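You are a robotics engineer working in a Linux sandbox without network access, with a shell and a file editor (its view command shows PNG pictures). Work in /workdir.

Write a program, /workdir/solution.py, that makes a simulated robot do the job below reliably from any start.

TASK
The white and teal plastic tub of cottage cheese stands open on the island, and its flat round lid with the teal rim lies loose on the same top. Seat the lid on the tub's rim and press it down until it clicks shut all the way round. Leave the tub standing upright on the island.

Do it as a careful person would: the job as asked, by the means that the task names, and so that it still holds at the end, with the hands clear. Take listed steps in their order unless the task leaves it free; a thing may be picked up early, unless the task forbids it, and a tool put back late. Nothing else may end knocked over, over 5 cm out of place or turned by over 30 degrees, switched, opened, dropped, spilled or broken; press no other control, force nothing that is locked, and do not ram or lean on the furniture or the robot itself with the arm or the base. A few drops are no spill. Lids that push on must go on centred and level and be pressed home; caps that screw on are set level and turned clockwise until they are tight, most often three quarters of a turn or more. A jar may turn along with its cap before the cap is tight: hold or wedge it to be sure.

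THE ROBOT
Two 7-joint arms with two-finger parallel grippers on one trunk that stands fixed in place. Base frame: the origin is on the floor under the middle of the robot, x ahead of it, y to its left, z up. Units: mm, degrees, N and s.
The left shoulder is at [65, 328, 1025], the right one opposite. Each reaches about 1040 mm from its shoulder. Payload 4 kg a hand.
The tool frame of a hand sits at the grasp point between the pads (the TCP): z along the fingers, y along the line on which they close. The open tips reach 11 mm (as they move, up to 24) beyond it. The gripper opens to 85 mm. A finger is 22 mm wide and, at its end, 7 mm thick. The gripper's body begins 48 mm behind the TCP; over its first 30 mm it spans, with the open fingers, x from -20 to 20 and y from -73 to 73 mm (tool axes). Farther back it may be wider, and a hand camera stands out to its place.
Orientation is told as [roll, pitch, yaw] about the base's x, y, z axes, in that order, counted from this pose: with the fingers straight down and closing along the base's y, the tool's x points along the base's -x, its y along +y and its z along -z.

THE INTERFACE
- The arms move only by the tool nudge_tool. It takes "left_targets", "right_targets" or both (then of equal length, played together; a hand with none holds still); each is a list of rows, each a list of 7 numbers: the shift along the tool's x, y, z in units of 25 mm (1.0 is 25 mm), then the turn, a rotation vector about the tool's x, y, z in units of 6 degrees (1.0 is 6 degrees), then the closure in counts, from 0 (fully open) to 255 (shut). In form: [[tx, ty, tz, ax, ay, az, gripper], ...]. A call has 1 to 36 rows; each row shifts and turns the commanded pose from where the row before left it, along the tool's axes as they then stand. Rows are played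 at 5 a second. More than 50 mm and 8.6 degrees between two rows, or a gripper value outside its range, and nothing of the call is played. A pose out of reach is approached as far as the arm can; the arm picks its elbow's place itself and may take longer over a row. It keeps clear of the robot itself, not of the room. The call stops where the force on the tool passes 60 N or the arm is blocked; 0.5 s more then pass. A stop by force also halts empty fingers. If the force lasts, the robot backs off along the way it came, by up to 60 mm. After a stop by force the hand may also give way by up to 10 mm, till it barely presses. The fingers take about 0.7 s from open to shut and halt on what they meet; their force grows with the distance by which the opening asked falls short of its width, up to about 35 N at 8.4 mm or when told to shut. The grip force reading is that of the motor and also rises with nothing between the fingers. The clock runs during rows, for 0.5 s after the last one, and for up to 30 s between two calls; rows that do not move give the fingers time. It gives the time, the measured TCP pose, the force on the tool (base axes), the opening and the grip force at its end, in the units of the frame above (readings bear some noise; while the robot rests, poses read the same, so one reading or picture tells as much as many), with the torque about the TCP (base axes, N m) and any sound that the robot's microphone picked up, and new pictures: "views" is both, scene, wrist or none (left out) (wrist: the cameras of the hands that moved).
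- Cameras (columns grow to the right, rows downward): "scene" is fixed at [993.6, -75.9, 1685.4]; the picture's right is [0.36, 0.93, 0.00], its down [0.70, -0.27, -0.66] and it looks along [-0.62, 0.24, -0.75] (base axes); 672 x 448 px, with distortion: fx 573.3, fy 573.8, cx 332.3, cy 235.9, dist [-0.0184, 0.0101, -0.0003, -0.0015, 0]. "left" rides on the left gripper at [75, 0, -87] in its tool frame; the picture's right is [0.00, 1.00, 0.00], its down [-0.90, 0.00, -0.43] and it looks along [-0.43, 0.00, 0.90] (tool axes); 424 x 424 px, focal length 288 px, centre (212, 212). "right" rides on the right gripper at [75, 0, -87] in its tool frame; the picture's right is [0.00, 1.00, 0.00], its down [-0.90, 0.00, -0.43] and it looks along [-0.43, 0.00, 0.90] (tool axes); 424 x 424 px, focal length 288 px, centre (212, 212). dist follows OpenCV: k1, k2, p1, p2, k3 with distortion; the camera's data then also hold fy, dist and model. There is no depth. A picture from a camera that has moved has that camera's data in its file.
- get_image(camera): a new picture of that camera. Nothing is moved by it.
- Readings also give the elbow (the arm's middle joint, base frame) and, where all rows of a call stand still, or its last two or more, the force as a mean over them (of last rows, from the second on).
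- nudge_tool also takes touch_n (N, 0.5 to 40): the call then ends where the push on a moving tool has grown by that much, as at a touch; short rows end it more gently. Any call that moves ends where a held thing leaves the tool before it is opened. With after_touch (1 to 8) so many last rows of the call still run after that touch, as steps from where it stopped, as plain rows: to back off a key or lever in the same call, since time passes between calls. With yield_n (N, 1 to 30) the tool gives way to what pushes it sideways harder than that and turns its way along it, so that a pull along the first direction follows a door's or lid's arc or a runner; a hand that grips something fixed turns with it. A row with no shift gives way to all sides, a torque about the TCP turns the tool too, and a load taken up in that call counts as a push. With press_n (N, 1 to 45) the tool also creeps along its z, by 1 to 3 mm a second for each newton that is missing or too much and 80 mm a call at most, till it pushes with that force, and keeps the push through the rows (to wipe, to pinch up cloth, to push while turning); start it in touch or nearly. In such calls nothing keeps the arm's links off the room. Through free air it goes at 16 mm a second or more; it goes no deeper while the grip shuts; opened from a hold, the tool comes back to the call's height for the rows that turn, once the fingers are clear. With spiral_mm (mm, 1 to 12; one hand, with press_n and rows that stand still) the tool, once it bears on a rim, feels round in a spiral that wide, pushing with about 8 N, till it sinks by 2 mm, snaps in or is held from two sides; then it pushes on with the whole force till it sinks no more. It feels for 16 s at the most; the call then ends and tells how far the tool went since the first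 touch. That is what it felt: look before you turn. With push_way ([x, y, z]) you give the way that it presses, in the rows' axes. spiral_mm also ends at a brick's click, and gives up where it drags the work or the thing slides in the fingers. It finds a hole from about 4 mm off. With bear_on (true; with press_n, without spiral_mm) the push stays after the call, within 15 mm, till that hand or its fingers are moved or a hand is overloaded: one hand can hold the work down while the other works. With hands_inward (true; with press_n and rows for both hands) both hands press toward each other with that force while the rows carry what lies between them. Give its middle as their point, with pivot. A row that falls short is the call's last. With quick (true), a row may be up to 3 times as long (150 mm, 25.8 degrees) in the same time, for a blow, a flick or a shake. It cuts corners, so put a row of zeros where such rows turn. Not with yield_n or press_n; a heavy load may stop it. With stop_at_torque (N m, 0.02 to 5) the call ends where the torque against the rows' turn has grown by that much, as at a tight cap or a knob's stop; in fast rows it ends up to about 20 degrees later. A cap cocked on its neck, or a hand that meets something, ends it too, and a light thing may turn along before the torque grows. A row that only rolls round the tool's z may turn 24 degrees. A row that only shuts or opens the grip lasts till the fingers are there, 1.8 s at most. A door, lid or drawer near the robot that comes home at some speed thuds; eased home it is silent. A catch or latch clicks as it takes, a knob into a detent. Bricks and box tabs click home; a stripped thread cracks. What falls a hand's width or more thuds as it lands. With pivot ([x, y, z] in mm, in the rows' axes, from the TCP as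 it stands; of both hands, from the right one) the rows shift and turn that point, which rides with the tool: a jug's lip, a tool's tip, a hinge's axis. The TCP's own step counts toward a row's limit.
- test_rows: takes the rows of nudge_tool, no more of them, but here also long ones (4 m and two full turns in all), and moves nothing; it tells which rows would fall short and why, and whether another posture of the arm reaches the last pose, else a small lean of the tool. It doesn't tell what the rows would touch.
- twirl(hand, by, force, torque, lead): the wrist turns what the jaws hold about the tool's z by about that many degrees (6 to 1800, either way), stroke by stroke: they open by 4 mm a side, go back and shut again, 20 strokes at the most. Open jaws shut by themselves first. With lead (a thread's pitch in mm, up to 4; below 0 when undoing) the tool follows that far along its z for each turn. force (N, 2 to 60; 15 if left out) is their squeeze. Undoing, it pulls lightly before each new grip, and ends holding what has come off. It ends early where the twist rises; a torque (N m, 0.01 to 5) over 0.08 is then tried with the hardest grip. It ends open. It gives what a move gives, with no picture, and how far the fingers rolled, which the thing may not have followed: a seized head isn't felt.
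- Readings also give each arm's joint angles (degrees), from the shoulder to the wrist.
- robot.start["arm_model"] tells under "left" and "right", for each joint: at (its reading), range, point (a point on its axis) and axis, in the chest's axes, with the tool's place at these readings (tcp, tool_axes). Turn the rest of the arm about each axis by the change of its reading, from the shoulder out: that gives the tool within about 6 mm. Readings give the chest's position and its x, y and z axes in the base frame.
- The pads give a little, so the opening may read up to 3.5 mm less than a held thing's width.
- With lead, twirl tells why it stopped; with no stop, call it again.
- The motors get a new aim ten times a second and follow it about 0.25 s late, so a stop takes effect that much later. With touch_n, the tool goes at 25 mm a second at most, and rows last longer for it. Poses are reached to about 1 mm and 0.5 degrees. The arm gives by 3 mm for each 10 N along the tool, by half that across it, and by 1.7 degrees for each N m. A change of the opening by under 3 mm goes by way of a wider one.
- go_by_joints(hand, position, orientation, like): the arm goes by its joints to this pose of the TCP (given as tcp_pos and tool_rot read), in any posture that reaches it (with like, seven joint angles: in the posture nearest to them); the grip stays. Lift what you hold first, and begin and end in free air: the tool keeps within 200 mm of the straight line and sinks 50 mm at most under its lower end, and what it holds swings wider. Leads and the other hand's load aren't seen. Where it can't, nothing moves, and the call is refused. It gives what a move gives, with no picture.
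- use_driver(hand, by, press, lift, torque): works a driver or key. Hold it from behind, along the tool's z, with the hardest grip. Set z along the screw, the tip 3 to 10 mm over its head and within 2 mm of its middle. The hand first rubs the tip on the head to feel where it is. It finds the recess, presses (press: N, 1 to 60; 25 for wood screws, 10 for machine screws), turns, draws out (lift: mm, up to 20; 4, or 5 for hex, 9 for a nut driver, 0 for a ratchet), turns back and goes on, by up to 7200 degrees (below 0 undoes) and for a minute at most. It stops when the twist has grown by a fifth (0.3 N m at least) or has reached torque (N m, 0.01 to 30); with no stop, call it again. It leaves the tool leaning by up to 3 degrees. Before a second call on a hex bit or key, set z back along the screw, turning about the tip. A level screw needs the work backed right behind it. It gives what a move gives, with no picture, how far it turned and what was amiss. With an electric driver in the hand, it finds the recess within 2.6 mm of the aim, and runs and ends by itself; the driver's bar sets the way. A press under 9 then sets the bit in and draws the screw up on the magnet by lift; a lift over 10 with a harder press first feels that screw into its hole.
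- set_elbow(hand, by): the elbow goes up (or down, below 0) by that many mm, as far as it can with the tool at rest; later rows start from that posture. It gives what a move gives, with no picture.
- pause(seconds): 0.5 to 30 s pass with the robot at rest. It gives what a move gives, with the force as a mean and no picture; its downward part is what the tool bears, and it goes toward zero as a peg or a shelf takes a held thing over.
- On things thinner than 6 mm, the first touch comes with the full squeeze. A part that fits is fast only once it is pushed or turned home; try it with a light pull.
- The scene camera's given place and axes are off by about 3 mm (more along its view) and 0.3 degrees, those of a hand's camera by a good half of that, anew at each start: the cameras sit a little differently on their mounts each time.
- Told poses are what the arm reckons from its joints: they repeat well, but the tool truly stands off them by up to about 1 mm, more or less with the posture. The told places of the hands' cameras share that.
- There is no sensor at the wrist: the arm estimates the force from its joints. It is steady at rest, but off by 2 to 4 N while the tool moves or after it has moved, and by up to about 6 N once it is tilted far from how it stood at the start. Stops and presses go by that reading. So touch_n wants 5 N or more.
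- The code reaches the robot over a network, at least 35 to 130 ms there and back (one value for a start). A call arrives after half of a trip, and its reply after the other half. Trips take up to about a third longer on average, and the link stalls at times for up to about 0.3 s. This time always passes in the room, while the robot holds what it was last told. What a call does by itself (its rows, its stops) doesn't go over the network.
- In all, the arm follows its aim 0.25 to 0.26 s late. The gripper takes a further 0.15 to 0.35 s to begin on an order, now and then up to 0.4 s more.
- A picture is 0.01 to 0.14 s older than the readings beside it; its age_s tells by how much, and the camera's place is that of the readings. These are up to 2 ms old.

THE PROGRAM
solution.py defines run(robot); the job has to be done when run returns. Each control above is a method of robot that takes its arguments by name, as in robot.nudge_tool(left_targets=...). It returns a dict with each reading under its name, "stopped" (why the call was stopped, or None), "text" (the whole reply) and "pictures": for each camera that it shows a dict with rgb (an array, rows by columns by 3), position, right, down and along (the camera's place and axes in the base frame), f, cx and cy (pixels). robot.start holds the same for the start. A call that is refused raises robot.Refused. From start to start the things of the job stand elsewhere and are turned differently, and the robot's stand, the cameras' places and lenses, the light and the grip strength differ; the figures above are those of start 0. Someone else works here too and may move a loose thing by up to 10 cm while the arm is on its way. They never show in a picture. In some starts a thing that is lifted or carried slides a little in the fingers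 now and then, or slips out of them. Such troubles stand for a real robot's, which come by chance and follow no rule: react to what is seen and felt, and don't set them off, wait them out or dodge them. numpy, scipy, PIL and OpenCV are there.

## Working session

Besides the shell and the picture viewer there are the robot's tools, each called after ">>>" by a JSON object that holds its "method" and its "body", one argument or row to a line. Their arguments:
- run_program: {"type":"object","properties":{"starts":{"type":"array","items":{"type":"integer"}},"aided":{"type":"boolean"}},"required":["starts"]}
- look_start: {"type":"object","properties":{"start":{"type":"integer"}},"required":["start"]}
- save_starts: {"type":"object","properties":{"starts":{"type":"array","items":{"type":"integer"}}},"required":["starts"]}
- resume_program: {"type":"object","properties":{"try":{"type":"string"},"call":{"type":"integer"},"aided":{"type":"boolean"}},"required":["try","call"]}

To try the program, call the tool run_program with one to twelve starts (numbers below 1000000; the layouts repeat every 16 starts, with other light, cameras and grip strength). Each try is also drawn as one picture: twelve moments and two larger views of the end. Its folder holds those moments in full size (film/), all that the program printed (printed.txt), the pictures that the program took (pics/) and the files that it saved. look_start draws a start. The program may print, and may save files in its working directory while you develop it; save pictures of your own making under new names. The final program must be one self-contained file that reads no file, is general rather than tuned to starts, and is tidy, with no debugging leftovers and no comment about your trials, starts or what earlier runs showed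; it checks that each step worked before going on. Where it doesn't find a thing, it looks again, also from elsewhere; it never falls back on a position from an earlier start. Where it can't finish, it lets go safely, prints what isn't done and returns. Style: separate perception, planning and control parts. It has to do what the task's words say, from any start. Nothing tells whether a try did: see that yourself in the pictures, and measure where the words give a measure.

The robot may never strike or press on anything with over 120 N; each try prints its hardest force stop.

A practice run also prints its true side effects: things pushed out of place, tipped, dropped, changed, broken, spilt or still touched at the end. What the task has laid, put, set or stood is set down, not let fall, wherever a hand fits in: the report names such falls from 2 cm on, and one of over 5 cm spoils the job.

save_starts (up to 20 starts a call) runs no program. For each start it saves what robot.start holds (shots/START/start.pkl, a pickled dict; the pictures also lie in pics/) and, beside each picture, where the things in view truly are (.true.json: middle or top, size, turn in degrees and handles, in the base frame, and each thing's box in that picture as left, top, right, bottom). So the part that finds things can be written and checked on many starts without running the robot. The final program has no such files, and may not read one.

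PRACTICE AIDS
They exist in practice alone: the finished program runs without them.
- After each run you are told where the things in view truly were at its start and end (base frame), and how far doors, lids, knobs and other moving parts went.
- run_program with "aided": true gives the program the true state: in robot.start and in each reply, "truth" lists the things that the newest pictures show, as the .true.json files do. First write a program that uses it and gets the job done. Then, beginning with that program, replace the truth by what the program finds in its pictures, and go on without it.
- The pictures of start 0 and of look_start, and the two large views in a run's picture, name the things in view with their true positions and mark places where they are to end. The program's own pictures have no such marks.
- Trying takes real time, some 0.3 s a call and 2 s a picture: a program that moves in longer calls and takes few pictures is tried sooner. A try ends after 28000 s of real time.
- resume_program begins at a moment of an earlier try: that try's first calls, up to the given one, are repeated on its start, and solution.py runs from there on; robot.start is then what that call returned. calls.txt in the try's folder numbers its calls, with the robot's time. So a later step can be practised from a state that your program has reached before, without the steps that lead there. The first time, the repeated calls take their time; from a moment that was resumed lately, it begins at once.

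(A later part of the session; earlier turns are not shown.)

```bash
cd /workdir && cat src/a_head.py src/c_plan.py
```

```text
"""Put the loose lid on the cottage cheese tub and press it shut.

The lid is wider than the gripper. One hand draws it partly over an edge of
the island, pinches it there, hooks it over the tub's rim and slides out. The
other hand watches from above, nudges the lid to the middle, presses it until
it clicks, and then presses it all the way round.

Units: mm, degrees, N. Poses are (position, axes) in the base frame.
"""
from collections import namedtuple
from contextlib import suppress
from itertools import chain

import cv2
import numpy as np
from scipy.spatial.transform import Rotation

# The things.
LID_RADIUS = 49.0
LID_HEIGHT = 9.5
SKIRT_RADIUS = 46.8     # inside the lid's skirt
LABEL_RADIUS = 33.8
BEAD_RADIUS = 41.0      # inside the raised bead round the lid's top
LABEL_DEPTH = 1.0       # the label lies this much below the lid's top
LID_RISE = 4.5          # a loose lid on the tub stands this much above the rim
TUB_RADIUS = 45.0
TUB_FOOT_RADIUS = 35.0
TUB_HEIGHT = 109.3

# The hands, in tool axes.
CAMERA_PLACE = np.array([75.0, 0.0, -87.0])
CAMERA_LEAN = 25.4
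FULL_GAP = 85.0
TIP_REACH = 24.0
FINGER_HALF_WIDTH = 11.0
FINGER_THICKNESS = 7.0
PINCH_DEPTH = 17.0      # how far the fingertips reach in over the lid
LIMB_RADIUS = 65.0      # the links and the gripper lie within this of the arm's middle line

UP = np.array([0.0, 0.0, 1.0])


class Setback(Exception):
    """A step did not work out."""


def direction(heading):
    """Level unit vector at this angle from the base's x."""
    angle = np.radians(heading)
    return np.stack([np.cos(angle), np.sin(angle), np.zeros_like(angle)], axis=-1)


def heading_of(vector):
    return np.degrees(np.arctan2(vector[1], vector[0]))


def level(vector):
    return vector * np.array([1.0, 1.0, 0.0])


def at_height(point, height):
    return np.array([point[0], point[1], height])


def length(vector):
    return np.linalg.norm(vector, axis=-1)


# ----------------------------------------------------------------------------
# Planning
# ----------------------------------------------------------------------------

OVERHANG = 33.0         # how far the lid is drawn out over the island's edge
PINCH_STANDOFF = 40.0   # the pinch begins this far back
SWING_HEIGHT = 240.0    # above the island, for moves by the joints
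CARRY_HEIGHT = TUB_HEIGHT + 55.0
ROOMY_REACH = 620.0     # from the shoulder; closer in, a level hand cramps the arm
HOOK_TILT = 11.5        # the lid slopes by this much as it is hooked on
HOOK_LEAD = 3.2         # its far skirt passes the far rim by this much
HOOK_DEPTH = 3.5        # and goes this far below it
LARGEST_DROOP = 36.0    # a lid that hangs lower in the fingers is pinched anew
LAYING_PITCH = 22.0     # keeps the gripper's body off the island as the lid is laid down

Pose = namedtuple("Pose", "position axes")
Pinch = namedtuple("Pinch", "cost edge spot axes")


def axes_from(z_axis, y_hint):
    y_axis = y_hint - z_axis * (y_hint @ z_axis)
    y_axis = y_axis / length(y_axis)
    return np.column_stack([np.cross(y_axis, z_axis), y_axis, z_axis])


def overhead_axes(heading, lean):
    """Fingers down, leaning toward the heading, with the camera on the far side."""
    ahead, lean = direction(heading), np.radians(lean)
    return axes_from(ahead * np.sin(lean) - UP * np.cos(lean), np.cross(ahead, UP))


def sideways_axes(heading, pitch, y_up):
    """Fingers along the heading, one above the other."""
    pitch = np.radians(pitch)
    return axes_from(direction(heading) * np.cos(pitch) - UP * np.sin(pitch), UP * y_up)


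def fingertip_offset(axes):
    """From the TCP to the middle of the lowest edge of the shut, leaning fingertips."""
    return axes @ np.array([-FINGER_HALF_WIDTH * np.sign(axes[2, 0]), 0.0, TIP_REACH])


def by_size(limit, step):
    """0, +step, -step, ... up to the limit."""
    return sorted(np.arange(-limit, limit + step / 2, step), key=lambda v: abs(v - 0.01))


class ArmModel:
    """An arm's geometry, for postures with the elbow on top."""

    def __init__(self, model, chest):
        self.angles = np.array(model["at"])
        self.limits = np.array(model["range"])
        self.points = np.array(model["point"]) + chest
        self.joint_axes = np.array(model["axis"])
        self.tool = Pose(np.array(model["tcp"]) + chest, np.array(model["tool_axes"]).T)
        self.shoulder = self.points[1]
        self.upper_arm, self.forearm, self.hand = length(
            np.diff([self.points[1], self.points[3], self.points[5], self.tool.position], axis=0))

    def heading_to(self, point):
        return heading_of(point - self.shoulder)

    def reaches(self, pose):
        """Quick test, with margins, of stretch, wrist bend and room by the trunk."""
        wrist = pose.position - self.hand * pose.axes[:, 2]
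        span = wrist - self.shoulder
        stretch = length(span)
        if not 285 < stretch < self.upper_arm + self.forearm - 22:
            return False
        if span[0] < 90 or length(level(span)) < 150:
            return False
        along, _, upward = axes_from(span / stretch, UP).T[[2, 0, 1]]
        near = (self.upper_arm ** 2 - self.forearm ** 2 + stretch ** 2) / (2 * stretch)
        elbow = self.shoulder + near * along + np.sqrt(self.upper_arm ** 2 - near ** 2) * upward
        return (wrist - elbow) @ pose.axes[:, 2] > self.forearm * np.cos(np.radians(110))

    def forward(self, angles):
        """The tool's pose, and the joints' points and axes."""
        turns = Rotation.from_rotvec(self.joint_axes * (angles - self.angles)[:, None],
                                     degrees=True).as_matrix()
        rotation, shift, points, axes = np.eye(3), np.zeros(3), [], []
        for turn, point, axis in zip(turns, self.points, self.joint_axes):
            points.append(rotation @ point + shift)
            axes.append(rotation @ axis)
            shift = shift + rotation @ (point - turn @ point)
            rotation = rotation @ turn
        tool = Pose(rotation @ self.tool.position + shift, rotation @ self.tool.axes)
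        return tool, np.array(points), np.array(axes)

    def posture(self, pose):
        """Joint angles with the elbow on top and the wrist bent the plain way, or None."""
        bend = 1 if pose.axes[2, 2] < -0.3 else -1
        for roll in (-80, 80):
            angles = np.array([0, 20, 0, 80, 0, 60 * bend, roll], float)
            for _ in range(80):
                tool, points, axes = self.forward(angles)
                error = np.r_[(pose.position - tool.position) / 300,
                              Rotation.from_matrix(pose.axes @ tool.axes.T).as_rotvec()]
                if np.abs(error).max() < 1e-3:
                    break
                jacobian = np.vstack([np.cross(axes, tool.position - points).T / 300, axes.T])
                jacobian[:, 2] = 0
                step = np.degrees(jacobian.T @ np.linalg.solve(
                    jacobian @ jacobian.T + 1e-3 * np.eye(6), error))
                angles += step * min(1.0, 20 / np.abs(step).max())
            else:
                continue
            if angles[5] * bend < 0:
                angles[4:] = angles[4] + 180, -angles[5], angles[6] + 180
            angles = (angles + 180) % 360 - 180
            if np.all((angles > self.limits[:, 0] + 2) & (angles < self.limits[:, 1] - 2)):
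                return angles
        return None


def plan_look(model, target, distance):
    """A pose whose camera looks at the target from as nearly above as the arm allows."""
    lean = np.radians(CAMERA_LEAN)
    sight = np.array([-np.sin(lean), 0.0, np.cos(lean)])
    for slant in (*range(0, 48, 3), -5, -10, -15, -20):
        axes = overhead_axes(model.heading_to(target), CAMERA_LEAN + slant)
        pose = Pose(target - axes @ (sight * distance + CAMERA_PLACE), axes)
        if model.reaches(pose):
            return pose
    raise Setback("no pose to look from is in reach")


def plan_parking(model, height):
    """A pose out to the arm's own side, clear of the other arm's work."""
    side = np.sign(model.shoulder[1])
    return Pose(at_height(model.shoulder + [400, 130 * side, 0], height),
                overhead_axes(10 * side, 35))


def clears_tub(pose, rim):
    """Whether the shut gripper and its camera stay off the tub."""
    hull = np.array([[x * half_x + shift, y * half_y, z] for shift, half_x, half_y, z in
                     ((0, 12, 20, 0), (0, 20, 45, -40), (0, 25, 55, -65), (0, 40, 45, -90),
                      (0, 45, 45, -150), (75, 18, 45, -85))
                     for x in (-1, 0, 1) for y in (-1, 0, 1)])
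    offsets = pose.position + hull @ pose.axes.T - rim
    return not np.any((length(level(offsets)) < TUB_RADIUS + 12) & (offsets[:, 2] < 8))


def plan_fingertip(model, points, rim=None, most_lean=65):
    """Axes with which the shut fingertips get to all these points, as upright as may be."""
    for lean in (*range(15, most_lean + 1, 5), -15):
        for turn in by_size(80, 20):
            axes = overhead_axes(model.heading_to(points[0]) + turn, lean)
            poses = [Pose(point - fingertip_offset(axes), axes) for point in points]
            if all(model.reaches(pose) and (rim is None or clears_tub(pose, rim))
                   for pose in poses):
                return axes
    raise Setback("the fingertips cannot get at the lid")


def points_round(middle):
    """Where to press round the lid, close enough in not to tip the tub."""
    return middle + (TUB_FOOT_RADIUS - 11) * direction(np.arange(0.0, 360.0, 90.0))


def nudge_end(axes, rim, way):
    """Where the hand is once the side of its shut fingertips has pushed the lid to the middle."""
    across, sideways = np.abs(way @ axes[:, :2])
    slanted = (FINGER_HALF_WIDTH + LID_HEIGHT / 2 * abs(axes[2, 0])) / axes[2, 2] ** 2
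    bulge = slanted * across + FINGER_THICKNESS * sideways
    return rim - (LID_RADIUS + bulge) * way - (TIP_REACH - 11) * axes[:, 2]


def pinch_pose(middle, axes, back=0.0, lift=0.0):
    """The pose that pinches a lid with this middle, or one behind and above it."""
    reach = LID_RADIUS - PINCH_DEPTH + TIP_REACH + back
    return Pose(middle - reach * axes[:, 2] + lift * UP, axes)


def spot_at_edge(edge, near):
    """Where the middle of a lid lies that overhangs the edge, next to a point."""
    return near + edge.inward * (edge.offset + LID_RADIUS - OVERHANG - near @ edge.inward)


def way_is_free(start, end, rim):
    """Whether a sliding lid passes the tub, or at least leaves it straight away."""
    way, to_tub = level(end - start), level(rim - start)
    nearest = np.clip(to_tub @ way / max(way @ way, 1.0), 0, 1)
    return nearest < 0.01 or length(to_tub - nearest * way) > LID_RADIUS + TUB_RADIUS + 20


def plan_pinch(model, edges, middle, rim):
    """The nearest place on an edge where this arm can pinch the lid, or None.

    Its cost grows with the way there, the wrist's bend, and a tub close to the shoulder.
    """
    cramp = 4 * max(ROOMY_REACH - length(level(rim - model.shoulder)), 0)
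    options = []
    for edge in edges:
        along = np.cross(UP, edge.inward)
        for shift in by_size(400, 20):
            spot = spot_at_edge(edge, middle + shift * along)
            if (edge.first + 50 < spot @ along < edge.last - 50 and way_is_free(middle, spot, rim)
                    and all(spot @ other.inward - other.offset > 80
                            for other in edges if other is not edge)):
                options += [(length(spot - middle) + 2 * abs(turn), edge, spot, turn)
                            for turn in by_size(15, 7.5)]
    for cost, edge, spot, turn in sorted(options, key=lambda option: option[0]):
        choices = []
        for y_up in (1, -1):
            axes = sideways_axes(heading_of(edge.inward) + turn, 0, y_up)
            poses = [pinch_pose(spot, axes, back, lift) for back in (PINCH_STANDOFF, 0)
                     for lift in (SWING_HEIGHT, CARRY_HEIGHT / 2, 0)]
            if all(model.reaches(pose) and clears_tub(pose, rim) for pose in poses):
                angles = model.posture(poses[0])
                if angles is not None:
                    strain = 3 * max(abs(angles[5]) - 85, 0)
                    pinch = Pinch(cost + strain + cramp, edge, spot, axes)
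                    choices.append((abs(angles[6]), pinch))
        if choices:
            return min(choices, key=lambda choice: choice[0])[1]
    return None


def plan_lift(model, pinch, rim):
    """Places for the hand that take the lid in from the edge, low, and then up."""
    position, axes = pinch
    middle = pinched_lid(pinch, 0)[0]
    for inward in (100, 70, 40, 20, 0):
        low = position + inward * axes[:, 2] + 70 * UP
        high = low + (CARRY_HEIGHT - 70) * UP
        if inward == 0 or (way_is_free(middle, middle + inward * axes[:, 2], rim) and all(
                model.reaches(Pose(place, axes)) for place in (low, high))):
            return position + 15 * UP, low, high


def hooked_middle(rim, normal):
    """Where the middle of a sloping lid is when its skirt hooks over the far rim."""
    ahead = direction(heading_of(normal))
    downhill = np.cross(np.cross(UP, ahead), normal)
    far_skirt = rim + (TUB_RADIUS + HOOK_LEAD) * ahead - HOOK_DEPTH * UP
    return far_skirt - SKIRT_RADIUS * downhill + LID_HEIGHT / 2 * normal


def plan_hook(model, rim, y_up, droop):
    """The pose that hooks the held lid on, with room to arrive and to slide out."""
    side = -np.sign(model.shoulder[1])
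    pitch = np.clip(HOOK_TILT - droop, -12, 30)
    for turn in sorted(range(-40, 75, 5), key=lambda turn: abs(turn - 1)):
        axes = sideways_axes(model.heading_to(rim) + turn * side, pitch, y_up)
        middle, normal = pinched_lid(Pose(np.zeros(3), axes), droop)
        position = hooked_middle(rim, normal) - middle
        if all(model.reaches(Pose(position - back * axes[:, 2] + lift * UP, axes))
               for back, lift in ((0, 0), (0, 40), (80, 0))):
            return Pose(position, axes)
    raise Setback("the tub is out of the carrying hand's reach")


def plan_approach(model, start, hook, height):
    """A pose beside the tub, on the way from start if the arm can go that way."""
    ahead = heading_of(hook.axes[:, 2])
    coming = (heading_of(hook.position - start) - ahead + 180) % 360 - 180
    for turn in sorted(range(-120, 121, 10), key=lambda turn: abs(turn - coming)):
        beside = at_height(hook.position - 115 * direction(ahead + turn), height)
        if model.reaches(Pose(beside, hook.axes)):
            return Pose(beside, hook.axes)
    raise Setback("the carrying hand cannot get up to the tub")


def plan_carry(model, start, goal):
    """The poses of a straight way, or of one that arches where the arm has no room."""
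    turn = Rotation.from_matrix(goal.axes @ start.axes.T).as_rotvec()
    axes = Rotation.from_rotvec(turn / 2).as_matrix() @ start.axes
    for lift in range(0, 200, 20):
        halfway = Pose((start.position + goal.position) / 2 + lift * UP, axes)
        if model.reaches(halfway):
            return [halfway, goal] if lift else [goal]
    return [goal]
```

```bash
cd /workdir && cat src/d_ctrl.py | head -520
```

```text
# ----------------------------------------------------------------------------
# Control
# ----------------------------------------------------------------------------

OPEN, AJAR, LOOSE, SHUT = 0, 160, 211, 255
FINGERS_DOWN = np.diag([-1.0, 1.0, -1.0])
DRAG_FORCE = 13.0       # slides the lid over the island
SEAT_FORCE = 12.0       # slides it into its seat on the rim
PRESS_FORCE = 24.0
HARD_PRESS_FORCE = 38.0
PUSH_STEPS = [1.0] * 13 + [2.0, 3.0] + [4.0] * 4    # slow until the lid is met
DRAG_SLACK = 7.0        # the fingertips give by this much before the lid follows
LONGEST_STROKE = 130.0
ATTEMPTS = 8


class Link:
    """Calls the robot, and keeps its newest readings and whether a click was heard."""

    def __init__(self, robot):
        self.robot = robot
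        self.readings = dict(robot.start)
        self.clicked = False

    def call(self, control, **arguments):
        try:
            reply = getattr(self.robot, control)(**arguments)
        except self.robot.Refused as refusal:
            raise Setback(f"{control} was refused: {refusal}") from refusal
        self.readings.update(reply)
        self.clicked |= any(sound in str(reply.get("heard")) for sound in ("snap", "click"))
        return reply

    def picture(self, camera):
        return self.call("get_image", camera=camera)["pictures"][camera]


class Arm:
    """Moves one arm to poses. Rows count from the commanded pose, kept here as aim."""

    def __init__(self, link, side):
        self.link, self.side = link, side
        start = link.robot.start
        self.model = ArmModel(start["arm_model"][side], np.array(start["chest position"]))
        self.aim = self.pose
        self.closure = OPEN

    def _reading(self, name):
        return np.array(self.link.readings[f"{self.side}_{name}"], float)

    @property
    def pose(self):
        turn = Rotation.from_euler("xyz", self._reading("tool_rot"), degrees=True)
        return Pose(self._reading("tcp_pos"), turn.as_matrix() @ FINGERS_DOWN)

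    @property
    def gap(self):
        return float(self._reading("finger_gap"))

    @property
    def skeleton(self):
        """The shoulder, the elbow, the wrist, the TCP and the camera."""
        tool, points, _ = self.model.forward(self._reading("joint angles"))
        return np.vstack([points[1::2], tool.position, tool.position + tool.axes @ CAMERA_PLACE])

    @property
    def wrist_roll(self):
        """The last joint's angle, as a turn about the tool's z."""
        sense = np.sign(self.model.joint_axes[-1] @ self.model.tool.axes[:, 2])
        return sense * self._reading("joint angles")[-1]

    @property
    def fingertip(self):
        position, axes = self.pose
        return position + fingertip_offset(axes)

    @property
    def is_sideways(self):
        return abs(self.aim.axes[2, 1]) > 0.5

    @property
    def y_up(self):
        return np.sign(self.aim.axes[2, 1])

    @property
    def holds_lid(self):
        return self.closure == SHUT and abs(self.gap - LID_HEIGHT) < 4.5

    def check_held(self):
        if not self.holds_lid:
            raise Setback("the lid has slipped out of the fingers")

    def view(self):
        return View(self.link.picture(self.side), self.pose, self.gap)

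    def _rows(self, goal, step):
        shift = goal.position - self.aim.position
        turn = Rotation.from_matrix(self.aim.axes.T @ goal.axes).as_rotvec(degrees=True)
        count = int(np.ceil(max(length(shift) / step, length(turn) / 6, 1)))
        stages = Rotation.from_rotvec(np.outer(np.arange(count) / count, turn), degrees=True)
        return [[*map(float, (self.aim.axes @ stage).T @ shift / count / 25),
                 *map(float, turn / count / 6), self.closure] for stage in stages.as_matrix()]

    def _still(self, count):
        return [[0.0] * 6 + [self.closure]] * count

    def _play(self, rows, goal, **options):
        """Play rows that lead to the goal. Gives why they ended early, or None."""
        for first in range(0, len(rows), 36):
            reply = self.link.call("nudge_tool", **{f"{self.side}_targets": rows[first:first + 36]},
                                   **options)
            trouble = reply["stopped"] or next(
                (f"{name}: {reply[name]}" for name in reply if "out of reach" in name), None)
            if trouble:
                self.aim = self.pose
                return trouble
        self.aim = goal
        return None

    def try_move(self, position, axes=None, step=35.0):
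        """Go in a straight line, step mm to a row. Gives what hindered it, or None."""
        goal = Pose(position, self.aim.axes if axes is None else axes)
        return self._play(self._rows(goal, step), goal)

    def move(self, position, axes=None, step=35.0):
        trouble = self.try_move(position, axes, step)
        if trouble:
            raise Setback(f"the {self.side} hand did not get there ({trouble})")

    def move_by(self, shift, step=35.0):
        self.move(self.aim.position + shift, step=step)

    def move_exactly(self, position, step):
        """Move, then take out what the readings show to be left."""
        self.move_by(position - self.pose.position, step)
        for _ in range(3):
            error = position - self.pose.position
            if length(error) < 0.7 or length(error) > 3.5:
                break
            self.move_by(0.8 * error)

    def rise(self, height):
        """Go up, drawing in toward the shoulder where the arm is at its length."""
        position, axes = self.aim
        if position[2] < height - 25:
            inward = -direction(self.model.heading_to(position))
            goals = [Pose(at_height(position, height) + back * inward, axes)
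                     for back in range(0, 200, 20)]
            self.try_move(*next((goal for goal in goals if self.model.reaches(goal)), goals[0]))

    def carry(self, goal):
        for pose in plan_carry(self.model, self.aim, goal):
            self.move(*pose, step=25.0)

    def roll_over(self):
        """Half a turn about the fingers, briskly, through the middle of the wrist's range."""
        row = [0.0] * 5 + [float(-np.copysign(180 / 8 / 6, self.wrist_roll)), self.closure]
        trouble = self._play([row] * 8, Pose(self.aim.position, self.aim.axes * [-1, -1, 1]))
        if trouble:
            raise Setback(f"the {self.side} hand did not roll over ({trouble})")

    def swing(self, goal):
        """Go by the joints into the posture with the elbow on top."""
        angles = self.model.posture(goal)
        if angles is None:
            raise Setback(f"the {self.side} arm has no posture for its next pose")
        told = Rotation.from_matrix(goal.axes @ FINGERS_DOWN).as_euler("xyz", degrees=True)
        reply = self.link.call("go_by_joints", hand=self.side, position=goal.position.tolist(),
                               orientation=told.tolist(), like=angles.tolist())
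        self.aim = self.pose
        if reply["stopped"] or length(self.aim.position - goal.position) > 10:
            raise Setback(f"the {self.side} arm did not swing round ({reply['stopped']})")

    def grip(self, closure):
        if closure != self.closure:
            self.closure = closure
            self._play(self._still(6), self.aim)

    def touch_down(self, depth):
        """Lower the hand by depth at the most. Gives whether it met something."""
        goal = Pose(self.aim.position - depth * UP, self.aim.axes)
        trouble = self._play(self._rows(goal, 2.0), goal, touch_n=6)
        self.aim = self.pose
        return "force" in trouble if trouble else self.aim.position[2] > goal.position[2] + 4

    def push_down(self, steps, most_force):
        """Go down by these steps in one motion, so that the push only grows."""
        down = self.aim.axes.T @ -UP
        rows = [[*map(float, down * step / 25), 0.0, 0.0, 0.0, self.closure] for step in steps]
        self._play(rows, Pose(self.aim.position - sum(steps) * UP, self.aim.axes),
                   touch_n=most_force)

    def bear_down(self, force, shift=None, **options):
        """Push straight down with a force, and keep it through a level shift."""
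        options.update(press_n=force, push_way=(self.aim.axes.T @ -UP).tolist())
        if shift is None:
            return self._play(self._still(8), self.aim, **options)
        goal = Pose(self.aim.position + shift, self.aim.axes)
        return self._play(self._rows(goal, min(6.0, length(shift) / 4)), goal, **options)

    def lift_off(self, force, clearance):
        """Rise straight up from a push, whose aim lies below the hand, until clear."""
        height = self.pose.position[2] + clearance
        rise = clearance + 1.1 * force
        for _ in range(4):
            self.try_move(self.aim.position + rise * UP, step=10.0)
            rise = height - self.pose.position[2]
            if rise < clearance / 3:
                self.aim = Pose(at_height(self.aim.position, self.pose.position[2]), self.aim.axes)
                return
        raise Setback(f"the {self.side} hand did not lift off")


class Job:
    """The steps of the job, each checked before the next."""

    def __init__(self, robot):
        self.link = Link(robot)
        self.arms = [Arm(self.link, side) for side in ("right", "left")]
        self.start_height = min(arm.pose.position[2] for arm in self.arms)
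        self.overhead = {arm: False for arm in self.arms}
        self.survey = []        # the wide views of this attempt
        self.table = None       # the height of the island's top
        self.table_felt = False
        self.rim = None         # the middle of the tub's rim
        self.watcher = None     # the hand whose camera placed the rim
        self.picked_at = None   # where the held lid was pinched
        self.hold_retried = False

    # Getting about.

    def other(self, arm):
        return self.arms[arm is self.arms[0]]

    def nearer(self, point):
        return min(self.arms, key=lambda arm: length(point - arm.model.shoulder))

    @property
    def safe_height(self):
        return self.start_height if self.table is None else self.table + SWING_HEIGHT

    def go_overhead(self, arm, goal):
        """Bring a hand to a fingers-down pose in the air above the things."""
        if self.overhead[arm]:
            if self.table is not None and length(level(goal.position - arm.aim.position)) > 100:
                arm.rise(self.table + CARRY_HEIGHT)
            if arm.try_move(*goal) is None:
                return
        arm.rise(self.safe_height)
        if goal.position[2] >= self.safe_height:
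            arm.swing(goal)
        else:
            arm.swing(plan_parking(arm.model, self.safe_height + 60))
            arm.move(*goal)
        self.overhead[arm] = True

    def park(self, arm):
        goal = plan_parking(arm.model, self.safe_height + 60)
        if length(goal.position - arm.aim.position) > 40:
            self.go_overhead(arm, goal)

    def look(self, arm, target, distance):
        self.go_overhead(arm, plan_look(arm.model, target, distance))
        arm.grip(OPEN)
        return arm.view()

    def scene_view(self):
        return View(self.link.picture("scene"))

    def search_views(self, arms):
        """Views of the space before the robot, from one place after another."""
        for arm in arms:
            if len(arms) > 1:
                self.park(self.other(arm))
            for turn, reach in ((30, 650), (0, 750), (55, 800), (60, 500), (-20, 550)):
                shoulder = arm.model.shoulder
                target = shoulder + reach * direction(-turn * np.sign(shoulder[1]))
                try:
                    yield self.look(arm, at_height(target, self.safe_height - SWING_HEIGHT), 450)
                except Setback:
                    continue

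    # Finding things.

    def lid_in(self, view):
        """The lid in a view, if it is at the height of the island or of the tub's rim."""
        lid = find_lid(view)
        if lid is None or self.table is None:
            return lid
        top = min((self.table + LID_HEIGHT, self.table + TUB_HEIGHT + LID_RISE),
                  key=lambda height: abs(height - lid.top[2]))
        if abs(top - lid.top[2]) > 15 + 0.1 * (view.origin[2] - top):
            return None
        return Lid(view.slide_to_height(lid.top, top), lid.face_up)

    def is_on_tub(self, lid):
        return lid.top[2] > self.table + TUB_HEIGHT / 2

    def locate_lid(self):
        """Find the lid, and confirm it from above."""
        def views():
            yield from self.survey[:]
            yield self.scene_view()
            yield from self.search_views(self.arms)

        self.survey = [arm.view() for arm in self.arms]
        for view in views():
            lid = self.lid_in(view)
            if lid is None or not 150 < length(level(lid.top)) < 1150:
                continue
            arm = self.nearer(lid.top)
            self.park(self.other(arm))
            for distance in (460, 260):
                if lid is not None:
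                    self.survey.append(self.look(arm, lid.top, distance))
                    lid = self.lid_in(self.survey[-1])
            if lid is not None:
                if self.table is None:
                    self.table = lid.top[2] - LID_HEIGHT
                return lid
        raise Setback("the lid is nowhere to be seen")

    def spot_tub(self, views):
        """Where the tub seems to be, best guess first."""
        scene = self.scene_view()
        for arm in self.arms:
            scene.mask_arm(arm.skeleton)
        return tub_candidates([scene, *views], self.table)

    def locate_tub(self, arm):
        """Find the tub's rim from above. The hand stays there to watch."""
        def guesses():
            if self.rim is not None:
                yield at_height(self.rim, self.table + TUB_HEIGHT)
            yield from self.spot_tub([hand.view() for hand in self.arms])
            for view in self.search_views([arm]):
                yield from self.spot_tub([view])[:2]

        for guess in guesses():
            for distance in (250, 280, 230):
                try:
                    view = self.look(arm, guess, distance)
                except Setback:
                    break
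                rim = self.tub_in(view, guess)
                if rim is not None and length(rim - guess) < 30:
                    self.rim, self.watcher = rim, arm
                    return
                if rim is None and distance > 250:
                    break
                guess = guess if rim is None else rim
        raise Setback("the tub is nowhere to be seen")

    def tub_in(self, view, guess):
        rim = fit_tub(view, guess)
        if rim is None:
            fits = (fit_tub(view, place) for place in tub_candidates([view], self.table))
            rim = next((fit for fit in fits if fit is not None), None)
        return rim

    # The steps.

    def choose_pinch(self, lid):
        """Pick the hand, and the place on the island's edge, for the pinch."""
        middle = at_height(lid.top, self.table + LID_HEIGHT / 2)
        for view in chain([None], self.search_views(self.arms)):
            if view is not None:
                self.survey.append(view)
            tubs = [place for place in self.spot_tub(self.survey)
                    if length(level(place - middle)) > TUB_RADIUS + 15]
            if not tubs:
                continue
            self.rim = tubs[0]
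            edges = find_edges(self.survey, self.table, middle, 480, 4.0)
            plans = [(plan_pinch(arm.model, edges, middle, self.rim), arm) for arm in self.arms]
            plans = [plan for plan in plans if plan[0] is not None]
            if plans:
                return min(plans, key=lambda plan: plan[0].cost)
        raise Setback("found no edge where a hand can pinch the lid")

    def drag(self, arm, lid, shift, inward):
        """Slide the lid under the shut fingertips. Gives the island's height as felt.

        Does nothing, and gives None, if the lid has been moved meanwhile.
        """
        start = lid.top + 10 * inward
        axes = plan_fingertip(arm.model, [start, start + shift, start + 40 * UP], self.rim)
        arm.grip(SHUT)
        tip = fingertip_offset(axes)
        arm.move(start - tip + 75 * UP, axes)
        arm.move(start - tip + 25 * UP, step=20.0)
        seen = self.lid_in(arm.view())
        if seen is not None and length(seen.top - lid.top) > 15:
            return None
        if not arm.touch_down(60.0):
            raise Setback("the fingertips did not meet the lid")
        arm.bear_down(DRAG_FORCE)
        felt = arm.fingertip[2] - LID_HEIGHT
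        trouble = arm.bear_down(DRAG_FORCE, shift * (1 + DRAG_SLACK / length(shift)))
        arm.lift_off(DRAG_FORCE, 30.0)
        if trouble:
            raise Setback(f"the lid did not slide ({trouble})")
        return felt

    def slide_to_edge(self, arm, lid, pinch):
        """Draw the lid out over the edge. Gives its middle, and whether it is face up."""
        edge, spot = pinch.edge, pinch.spot
        expected, felt = lid.top, None
        for _ in range(10):
            view = self.look(arm, expected, 260)
            lid = self.lid_in(view)
            if lid is None or length(lid.top - expected) > 45:
                raise Setback("the lid is no longer where it was")
            followed = felt is not None and length(lid.top - expected) < 20
            if followed and lid.face_up and not self.table_felt:
                self.table, self.table_felt = felt, True
                lid = self.lid_in(view) or lid
            shift = level(spot - lid.top)
            if length(shift) > LONGEST_STROKE:
                shift *= min(LONGEST_STROKE, length(shift) - 70) / length(shift)
            else:
                edge = self.confirm_edge(view, edge, spot)
                spot = spot_at_edge(edge, spot)
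                shift = level(spot - lid.top)
                short = -shift @ edge.inward
                if (self.table_felt or followed) and -4 < short < 6 and length(shift) < 25:
                    return at_height(lid.top, self.table + LID_HEIGHT / 2), lid.face_up
            felt = self.drag(arm, lid, shift, edge.inward)
            expected = lid.top + (0 if felt is None else shift)
        raise Setback("the lid would not come to the edge")

    def confirm_edge(self, view, edge, spot):
        """The planned edge as a close view shows it."""
        for seen in find_edges([view], self.table, spot + 40 * edge.inward, 190, 1.5):
            if (seen.inward @ edge.inward > 0.99
                    and length(spot_at_edge(seen, spot) - spot_at_edge(edge, spot)) < 25):
                return seen
        raise Setback("the island's edge is not where it seemed to be")

    def pick_up(self, arm, middle, face_up, axes):
        """Pinch the overhanging lid and lift it, once the other hand sees the tub."""
        arm.rise(self.safe_height)
        self.overhead[arm] = False
        arm.swing(pinch_pose(middle, axes, PINCH_STANDOFF, SWING_HEIGHT))
        arm.grip(AJAR)
        arm.move(*pinch_pose(middle, axes, PINCH_STANDOFF, 90))
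        self.locate_tub(self.other(arm))
        plan_hook(arm.model, self.rim, 1, 0)

        if not lid_lies_at(arm.view(), middle):
            raise Setback("the lid is no longer at the edge")
        arm.move(*pinch_pose(middle, axes, PINCH_STANDOFF), step=20.0)
        arm.move(*pinch_pose(middle, axes), step=8.0)
        arm.grip(SHUT)
        self.picked_at = arm.aim
        if not arm.holds_lid:
            raise Setback("the pinch missed the lid")
        for place, step in zip(plan_lift(arm.model, arm.aim, self.rim), (6.0, 18.0, 25.0)):
            arm.move(place, step=step)
        if not face_up:
            arm.roll_over()
        arm.check_held()

    def droop(self, arm):
        """How far the held lid droops in the fingers."""
        arm.check_held()
        droop = fit_droop(arm.view(), arm.pose)
        if droop is None or droop > LARGEST_DROOP:
            raise Setback("the lid sits badly in the fingers")
        return droop

    def stand_back(self, arm, place):
        """Take the carrying hand back above a place, level and turned as at its pinch."""
        height = self.table + CARRY_HEIGHT + 30
        heading = heading_of(self.picked_at.axes[:, 2])
        arm.rise(height)
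        arm.carry(Pose(at_height(place, height), sideways_axes(heading, 0, arm.y_up)))

    def hook_pose(self, arm, droop):
        return plan_hook(arm.model, self.rim, arm.y_up, droop)

    def bring_to_tub(self, arm):
        """Carry the lid up to the tub. Gives a view that shows the tub still there."""
        for _ in range(3):
            hook = self.hook_pose(arm, self.droop(arm))
            arm.carry(plan_approach(arm.model, arm.aim.position, hook, self.table + CARRY_HEIGHT))
            arm.check_held()
            view = self.look(self.watcher, self.rim, 250)
            rim = fit_tub(view, self.rim)
            if rim is not None:
                self.rim = rim
                return view
            self.stand_back(arm, plan_lift(arm.model, self.picked_at, self.rim)[-1])
            self.locate_tub(self.watcher)
        raise Setback("the tub does not stay in place")

    def hook_error(self, arm, droop):
        """From the held lid to its hooked place, as the other hand sees it."""
        middle, normal = pinched_lid(arm.pose, droop)
        to_label = (LID_HEIGHT / 2 - LABEL_DEPTH) * normal
        view = self.watcher.view()
        label = fit_label(view, middle + to_label, 11.0, normal)
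        if label is None:
            seen = find_lid(view)
            label = seen and fit_label(view, view.slide_to_height(seen.top, middle[2]), 6.0, normal)
        if label is None:
            raise Setback("the held lid cannot be seen")
        return hooked_middle(self.rim, normal) + to_label - label.centre

    def line_up(self, arm):
        """Hold the lid just above its hooked place. Gives the way down, if it held steady."""
        droop = self.droop(arm)
        hook = self.hook_pose(arm, droop)
        arm.move(hook.position + 30 * UP, hook.axes, step=15.0)
        for tries in range(6):
            if abs(self.droop(arm) - droop) > 3:
                arm.move(at_height(arm.aim.position, self.table + CARRY_HEIGHT + 10), step=10.0)
                return None
            error = self.hook_error(arm, droop)
            if abs(error[2] + 10) < 3 and length(level(error)) < 1.0 + 0.3 * tries:
```

```bash
cd /workdir && sed -n 520,760p src/d_ctrl.py
```

```text
            if abs(error[2] + 10) < 3 and length(level(error)) < 1.0 + 0.3 * tries:
                return error
            arm.move_exactly(arm.pose.position + error + 10 * UP, step=4.0)
        raise Setback("the lid would not line up with the tub")

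    def hook_on(self, arm, open_tub):
        """Set the lid's far skirt over the rim, loosen the fingers and slide them out."""
        way_down = next((way for way in (self.line_up(arm) for _ in range(4)) if way is not None),
                        None)
        if way_down is None:
            raise Setback("the lid keeps shifting in the fingers")
        arm.move_exactly(arm.pose.position + way_down, step=2.0)
        arm.check_held()
        if tub_emerged(open_tub, self.watcher.view(), self.rim, arm.aim.axes[:, 2]):
            raise Setback("the tub is no longer under the lid")
        arm.grip(LOOSE)
        out = -arm.aim.axes[:, 2]
        out[2] = max(out[2], 0.16)
        arm.move_by((PINCH_DEPTH + 15) * out, step=2.0)
        arm.move_by(45 * out, step=15.0)
        self.stand_back(arm, self.picked_at.position)

    def lid_on_tub(self):
        """The middle of the lid's top, seen from where the rim was seen."""
        lid = self.lid_in(self.look(self.watcher, self.rim, 250))
        if lid is None or not self.is_on_tub(lid) or not lid.face_up:
            raise Setback("the lid does not lie on the tub")
        if length(level(lid.top - self.rim)) > TUB_RADIUS - 7:
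            # No lid balances that far out, so the tub has been moved along with it.
            self.rim = at_height(lid.top, self.rim[2])
        return lid.top

    def reach_over(self, top, axes=None):
        """Hold the shut fingertips over the lid on the tub."""
        arm = self.watcher
        if axes is None:
            axes = plan_fingertip(arm.model, [top + UP * 50, *points_round(top)])
        arm.grip(SHUT)
        arm.move(top - fingertip_offset(axes) + 25 * UP, axes, step=20.0)
        seen = self.lid_in(arm.view())
        if seen is not None and length(seen.top - top) > 15:
            raise Setback("the tub is no longer where it was")

    def press_at(self, point):
        """Press on the lid. If the push dips before the click, the lid catches short of home."""
        arm = self.watcher
        arm.move(point - fingertip_offset(arm.aim.axes) + 8 * UP, step=10.0)
        if not self.link.clicked:
            arm.push_down(PUSH_STEPS, HARD_PRESS_FORCE)
        arm.bear_down(PRESS_FORCE)
        if abs(arm.fingertip[2] - point[2]) > 9:
            raise Setback("the fingertips did not meet the lid on the tub")

    def nudge_to_middle(self, shift):
        """Push a lid that lies off the middle by its edge, which rises as it comes in."""
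        arm, way = self.watcher, shift / length(shift)
        end = nudge_end(arm.aim.axes, self.rim, way)
        start = end - (length(shift) + 9) * (way + 0.35 * UP)
        arm.move(at_height(start, arm.aim.position[2]), step=20.0)
        arm.move_exactly(start, step=8.0)
        arm.move(arm.aim.position + end - start, step=2.0)
        arm.move_by(-8 * way, step=8.0)
        arm.move_by(50 * UP, step=15.0)

    def slide_into_seat(self, shift):
        """Work a lid that rides on the rim over to the middle, without letting up."""
        arm, way = self.watcher, shift / length(shift)
        arm.bear_down(SEAT_FORCE)
        start = arm.pose.position
        for _ in range(int(length(shift) / 2) + 5):
            arm.bear_down(SEAT_FORCE, 2 * way)
            if self.link.clicked or (arm.pose.position - start) @ way > length(shift):
                break
        arm.bear_down(PRESS_FORCE)

    def centre_lid(self):
        """Nudge the lid to the tub's middle, if the arm gets behind it. Gives its top."""
        top = self.lid_on_tub()
        for tolerance in (1.0, 5.0, 5.0):
            shift = level(self.rim - top)
            if length(shift) < tolerance:
                break
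            behind = top - (LID_RADIUS + 25) * shift / length(shift)
            try:
                axes = plan_fingertip(self.watcher.model, [top + 25 * UP, behind + 25 * UP],
                                      most_lean=40)
            except Setback:
                break
            self.reach_over(top, axes)
            self.nudge_to_middle(shift)
            top = self.lid_on_tub()
        if length(level(self.rim - top)) > 12:
            raise Setback("the lid would not go to the middle of the tub")
        return top

    def press_shut(self):
        """Centre the lid and press its middle until it clicks."""
        arm = self.watcher
        for tries in range(4):
            top = self.centre_lid()
            shift = level(self.rim - top)
            self.reach_over(top)
            self.press_at(top)
            if not self.link.clicked and length(shift) > 0.8:
                self.slide_into_seat(shift)
            if not self.link.clicked and tries > 0:
                arm.bear_down(PRESS_FORCE, spiral_mm=6)
            if not self.link.clicked:
                arm.bear_down(HARD_PRESS_FORCE)
            arm.lift_off(PRESS_FORCE, 30.0)
            if self.link.clicked:
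                return
        raise Setback("the lid did not click")

    def press_round(self):
        """Press the lid all the way round, and feel that it is level."""
        arm = self.watcher
        top = self.lid_on_tub()
        self.reach_over(top)
        heights = []
        for point in points_round(top):
            self.press_at(point)
            heights.append(arm.fingertip[2])
            arm.lift_off(PRESS_FORCE, 12.0)
        arm.move_by(30 * UP)
        if np.ptp(heights) > 2.0:
            raise Setback("the lid is not down all the way round")

    # The whole job.

    def carrier(self):
        return next((arm for arm in self.arms if arm.holds_lid), None)

    def attempt(self):
        """Do what is left of the job, from whatever state things are in."""
        arm = self.carrier()
        if arm is None:
            lid = self.locate_lid()
            if self.watcher is None or not self.is_on_tub(lid):
                pinch, arm = self.choose_pinch(lid)
                self.park(self.other(arm))
                middle, face_up = self.slide_to_edge(arm, lid, pinch)
                self.pick_up(arm, middle, face_up, pinch.axes)
            else:
                self.park(self.other(self.watcher))
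        if arm is not None:
            self.hook_on(arm, self.bring_to_tub(arm))
        if not self.link.clicked:
            self.press_shut()
        self.press_round()
        self.lid_on_tub()

    def withdraw(self):
        """Take both hands up and away from whatever they were at, the upper one first."""
        for arm in self.arms:
            if not arm.is_sideways:
                arm.rise(self.safe_height + 60)
        for arm in self.arms:
            if arm.is_sideways:
                if not arm.holds_lid:
                    arm.grip(AJAR)
                    arm.try_move(arm.aim.position - 55 * arm.aim.axes[:, 2], step=10.0)
                arm.rise(self.table + CARRY_HEIGHT + 30)

    def lay_at_edge(self, arm):
        """Undo the pick-up: the island levels a drooping lid, and the fingers come off free."""
        position, axes = self.picked_at
        place = position + 4 * axes[:, 2]
        self.stand_back(arm, place)
        arm.move(place + 80 * UP, step=20.0)
        arm.move(place, step=4.0)
        arm.grip(AJAR)
        arm.move_by(-PINCH_STANDOFF * axes[:, 2], step=8.0)

    def lay_on_top(self, arm):
        """Lay the lid well in on the island, and feel that it has left the fingers."""
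        place = plan_lift(arm.model, self.picked_at, self.rim)[-1]
        self.stand_back(arm, place)
        axes = sideways_axes(heading_of(arm.aim.axes[:, 2]), LAYING_PITCH, arm.y_up)
        for _ in range(3):
            arm.move(at_height(place, self.table + 80), axes, step=15.0)
            arm.touch_down(75.0)
            arm.grip(LOOSE)
            arm.move_by(-60 * axes[:, 2], step=30.0)
            arm.grip(SHUT)
            if not arm.holds_lid:
                return

    def put_back(self, arm):
        """Lay the held lid down. One that has swung aside would fall off the edge."""
        self.park(self.other(arm))
        if fit_droop(arm.view(), arm.pose) is None:
            self.lay_on_top(arm)
        else:
            self.lay_at_edge(arm)
        arm.rise(self.table + CARRY_HEIGHT + 30)

    def recover(self, last):
        """Withdraw. A lid that is still held gets one more try before it is laid down."""
        self.withdraw()
        if self.carrier() is not None and (last or self.hold_retried):
            self.put_back(self.carrier())
        self.hold_retried = self.carrier() is not None


def run(robot):
    job = Job(robot)
    for attempt in range(1, ATTEMPTS + 1):
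        try:
            job.attempt()
            print("The lid is shut all round and the tub stands on the island.")
            return
        except Setback as setback:
            print(f"Setback: {setback}.")
        with suppress(Setback):
            job.recover(last=attempt == ATTEMPTS)
    if job.link.clicked:
        print("Not done: the lid clicked, but could not be confirmed shut all round.")
    else:
        print("Not done: the lid is not shut on the tub.")
    if job.carrier() is not None:
        print("The lid could not be laid down safely and is still in the hand.")
```

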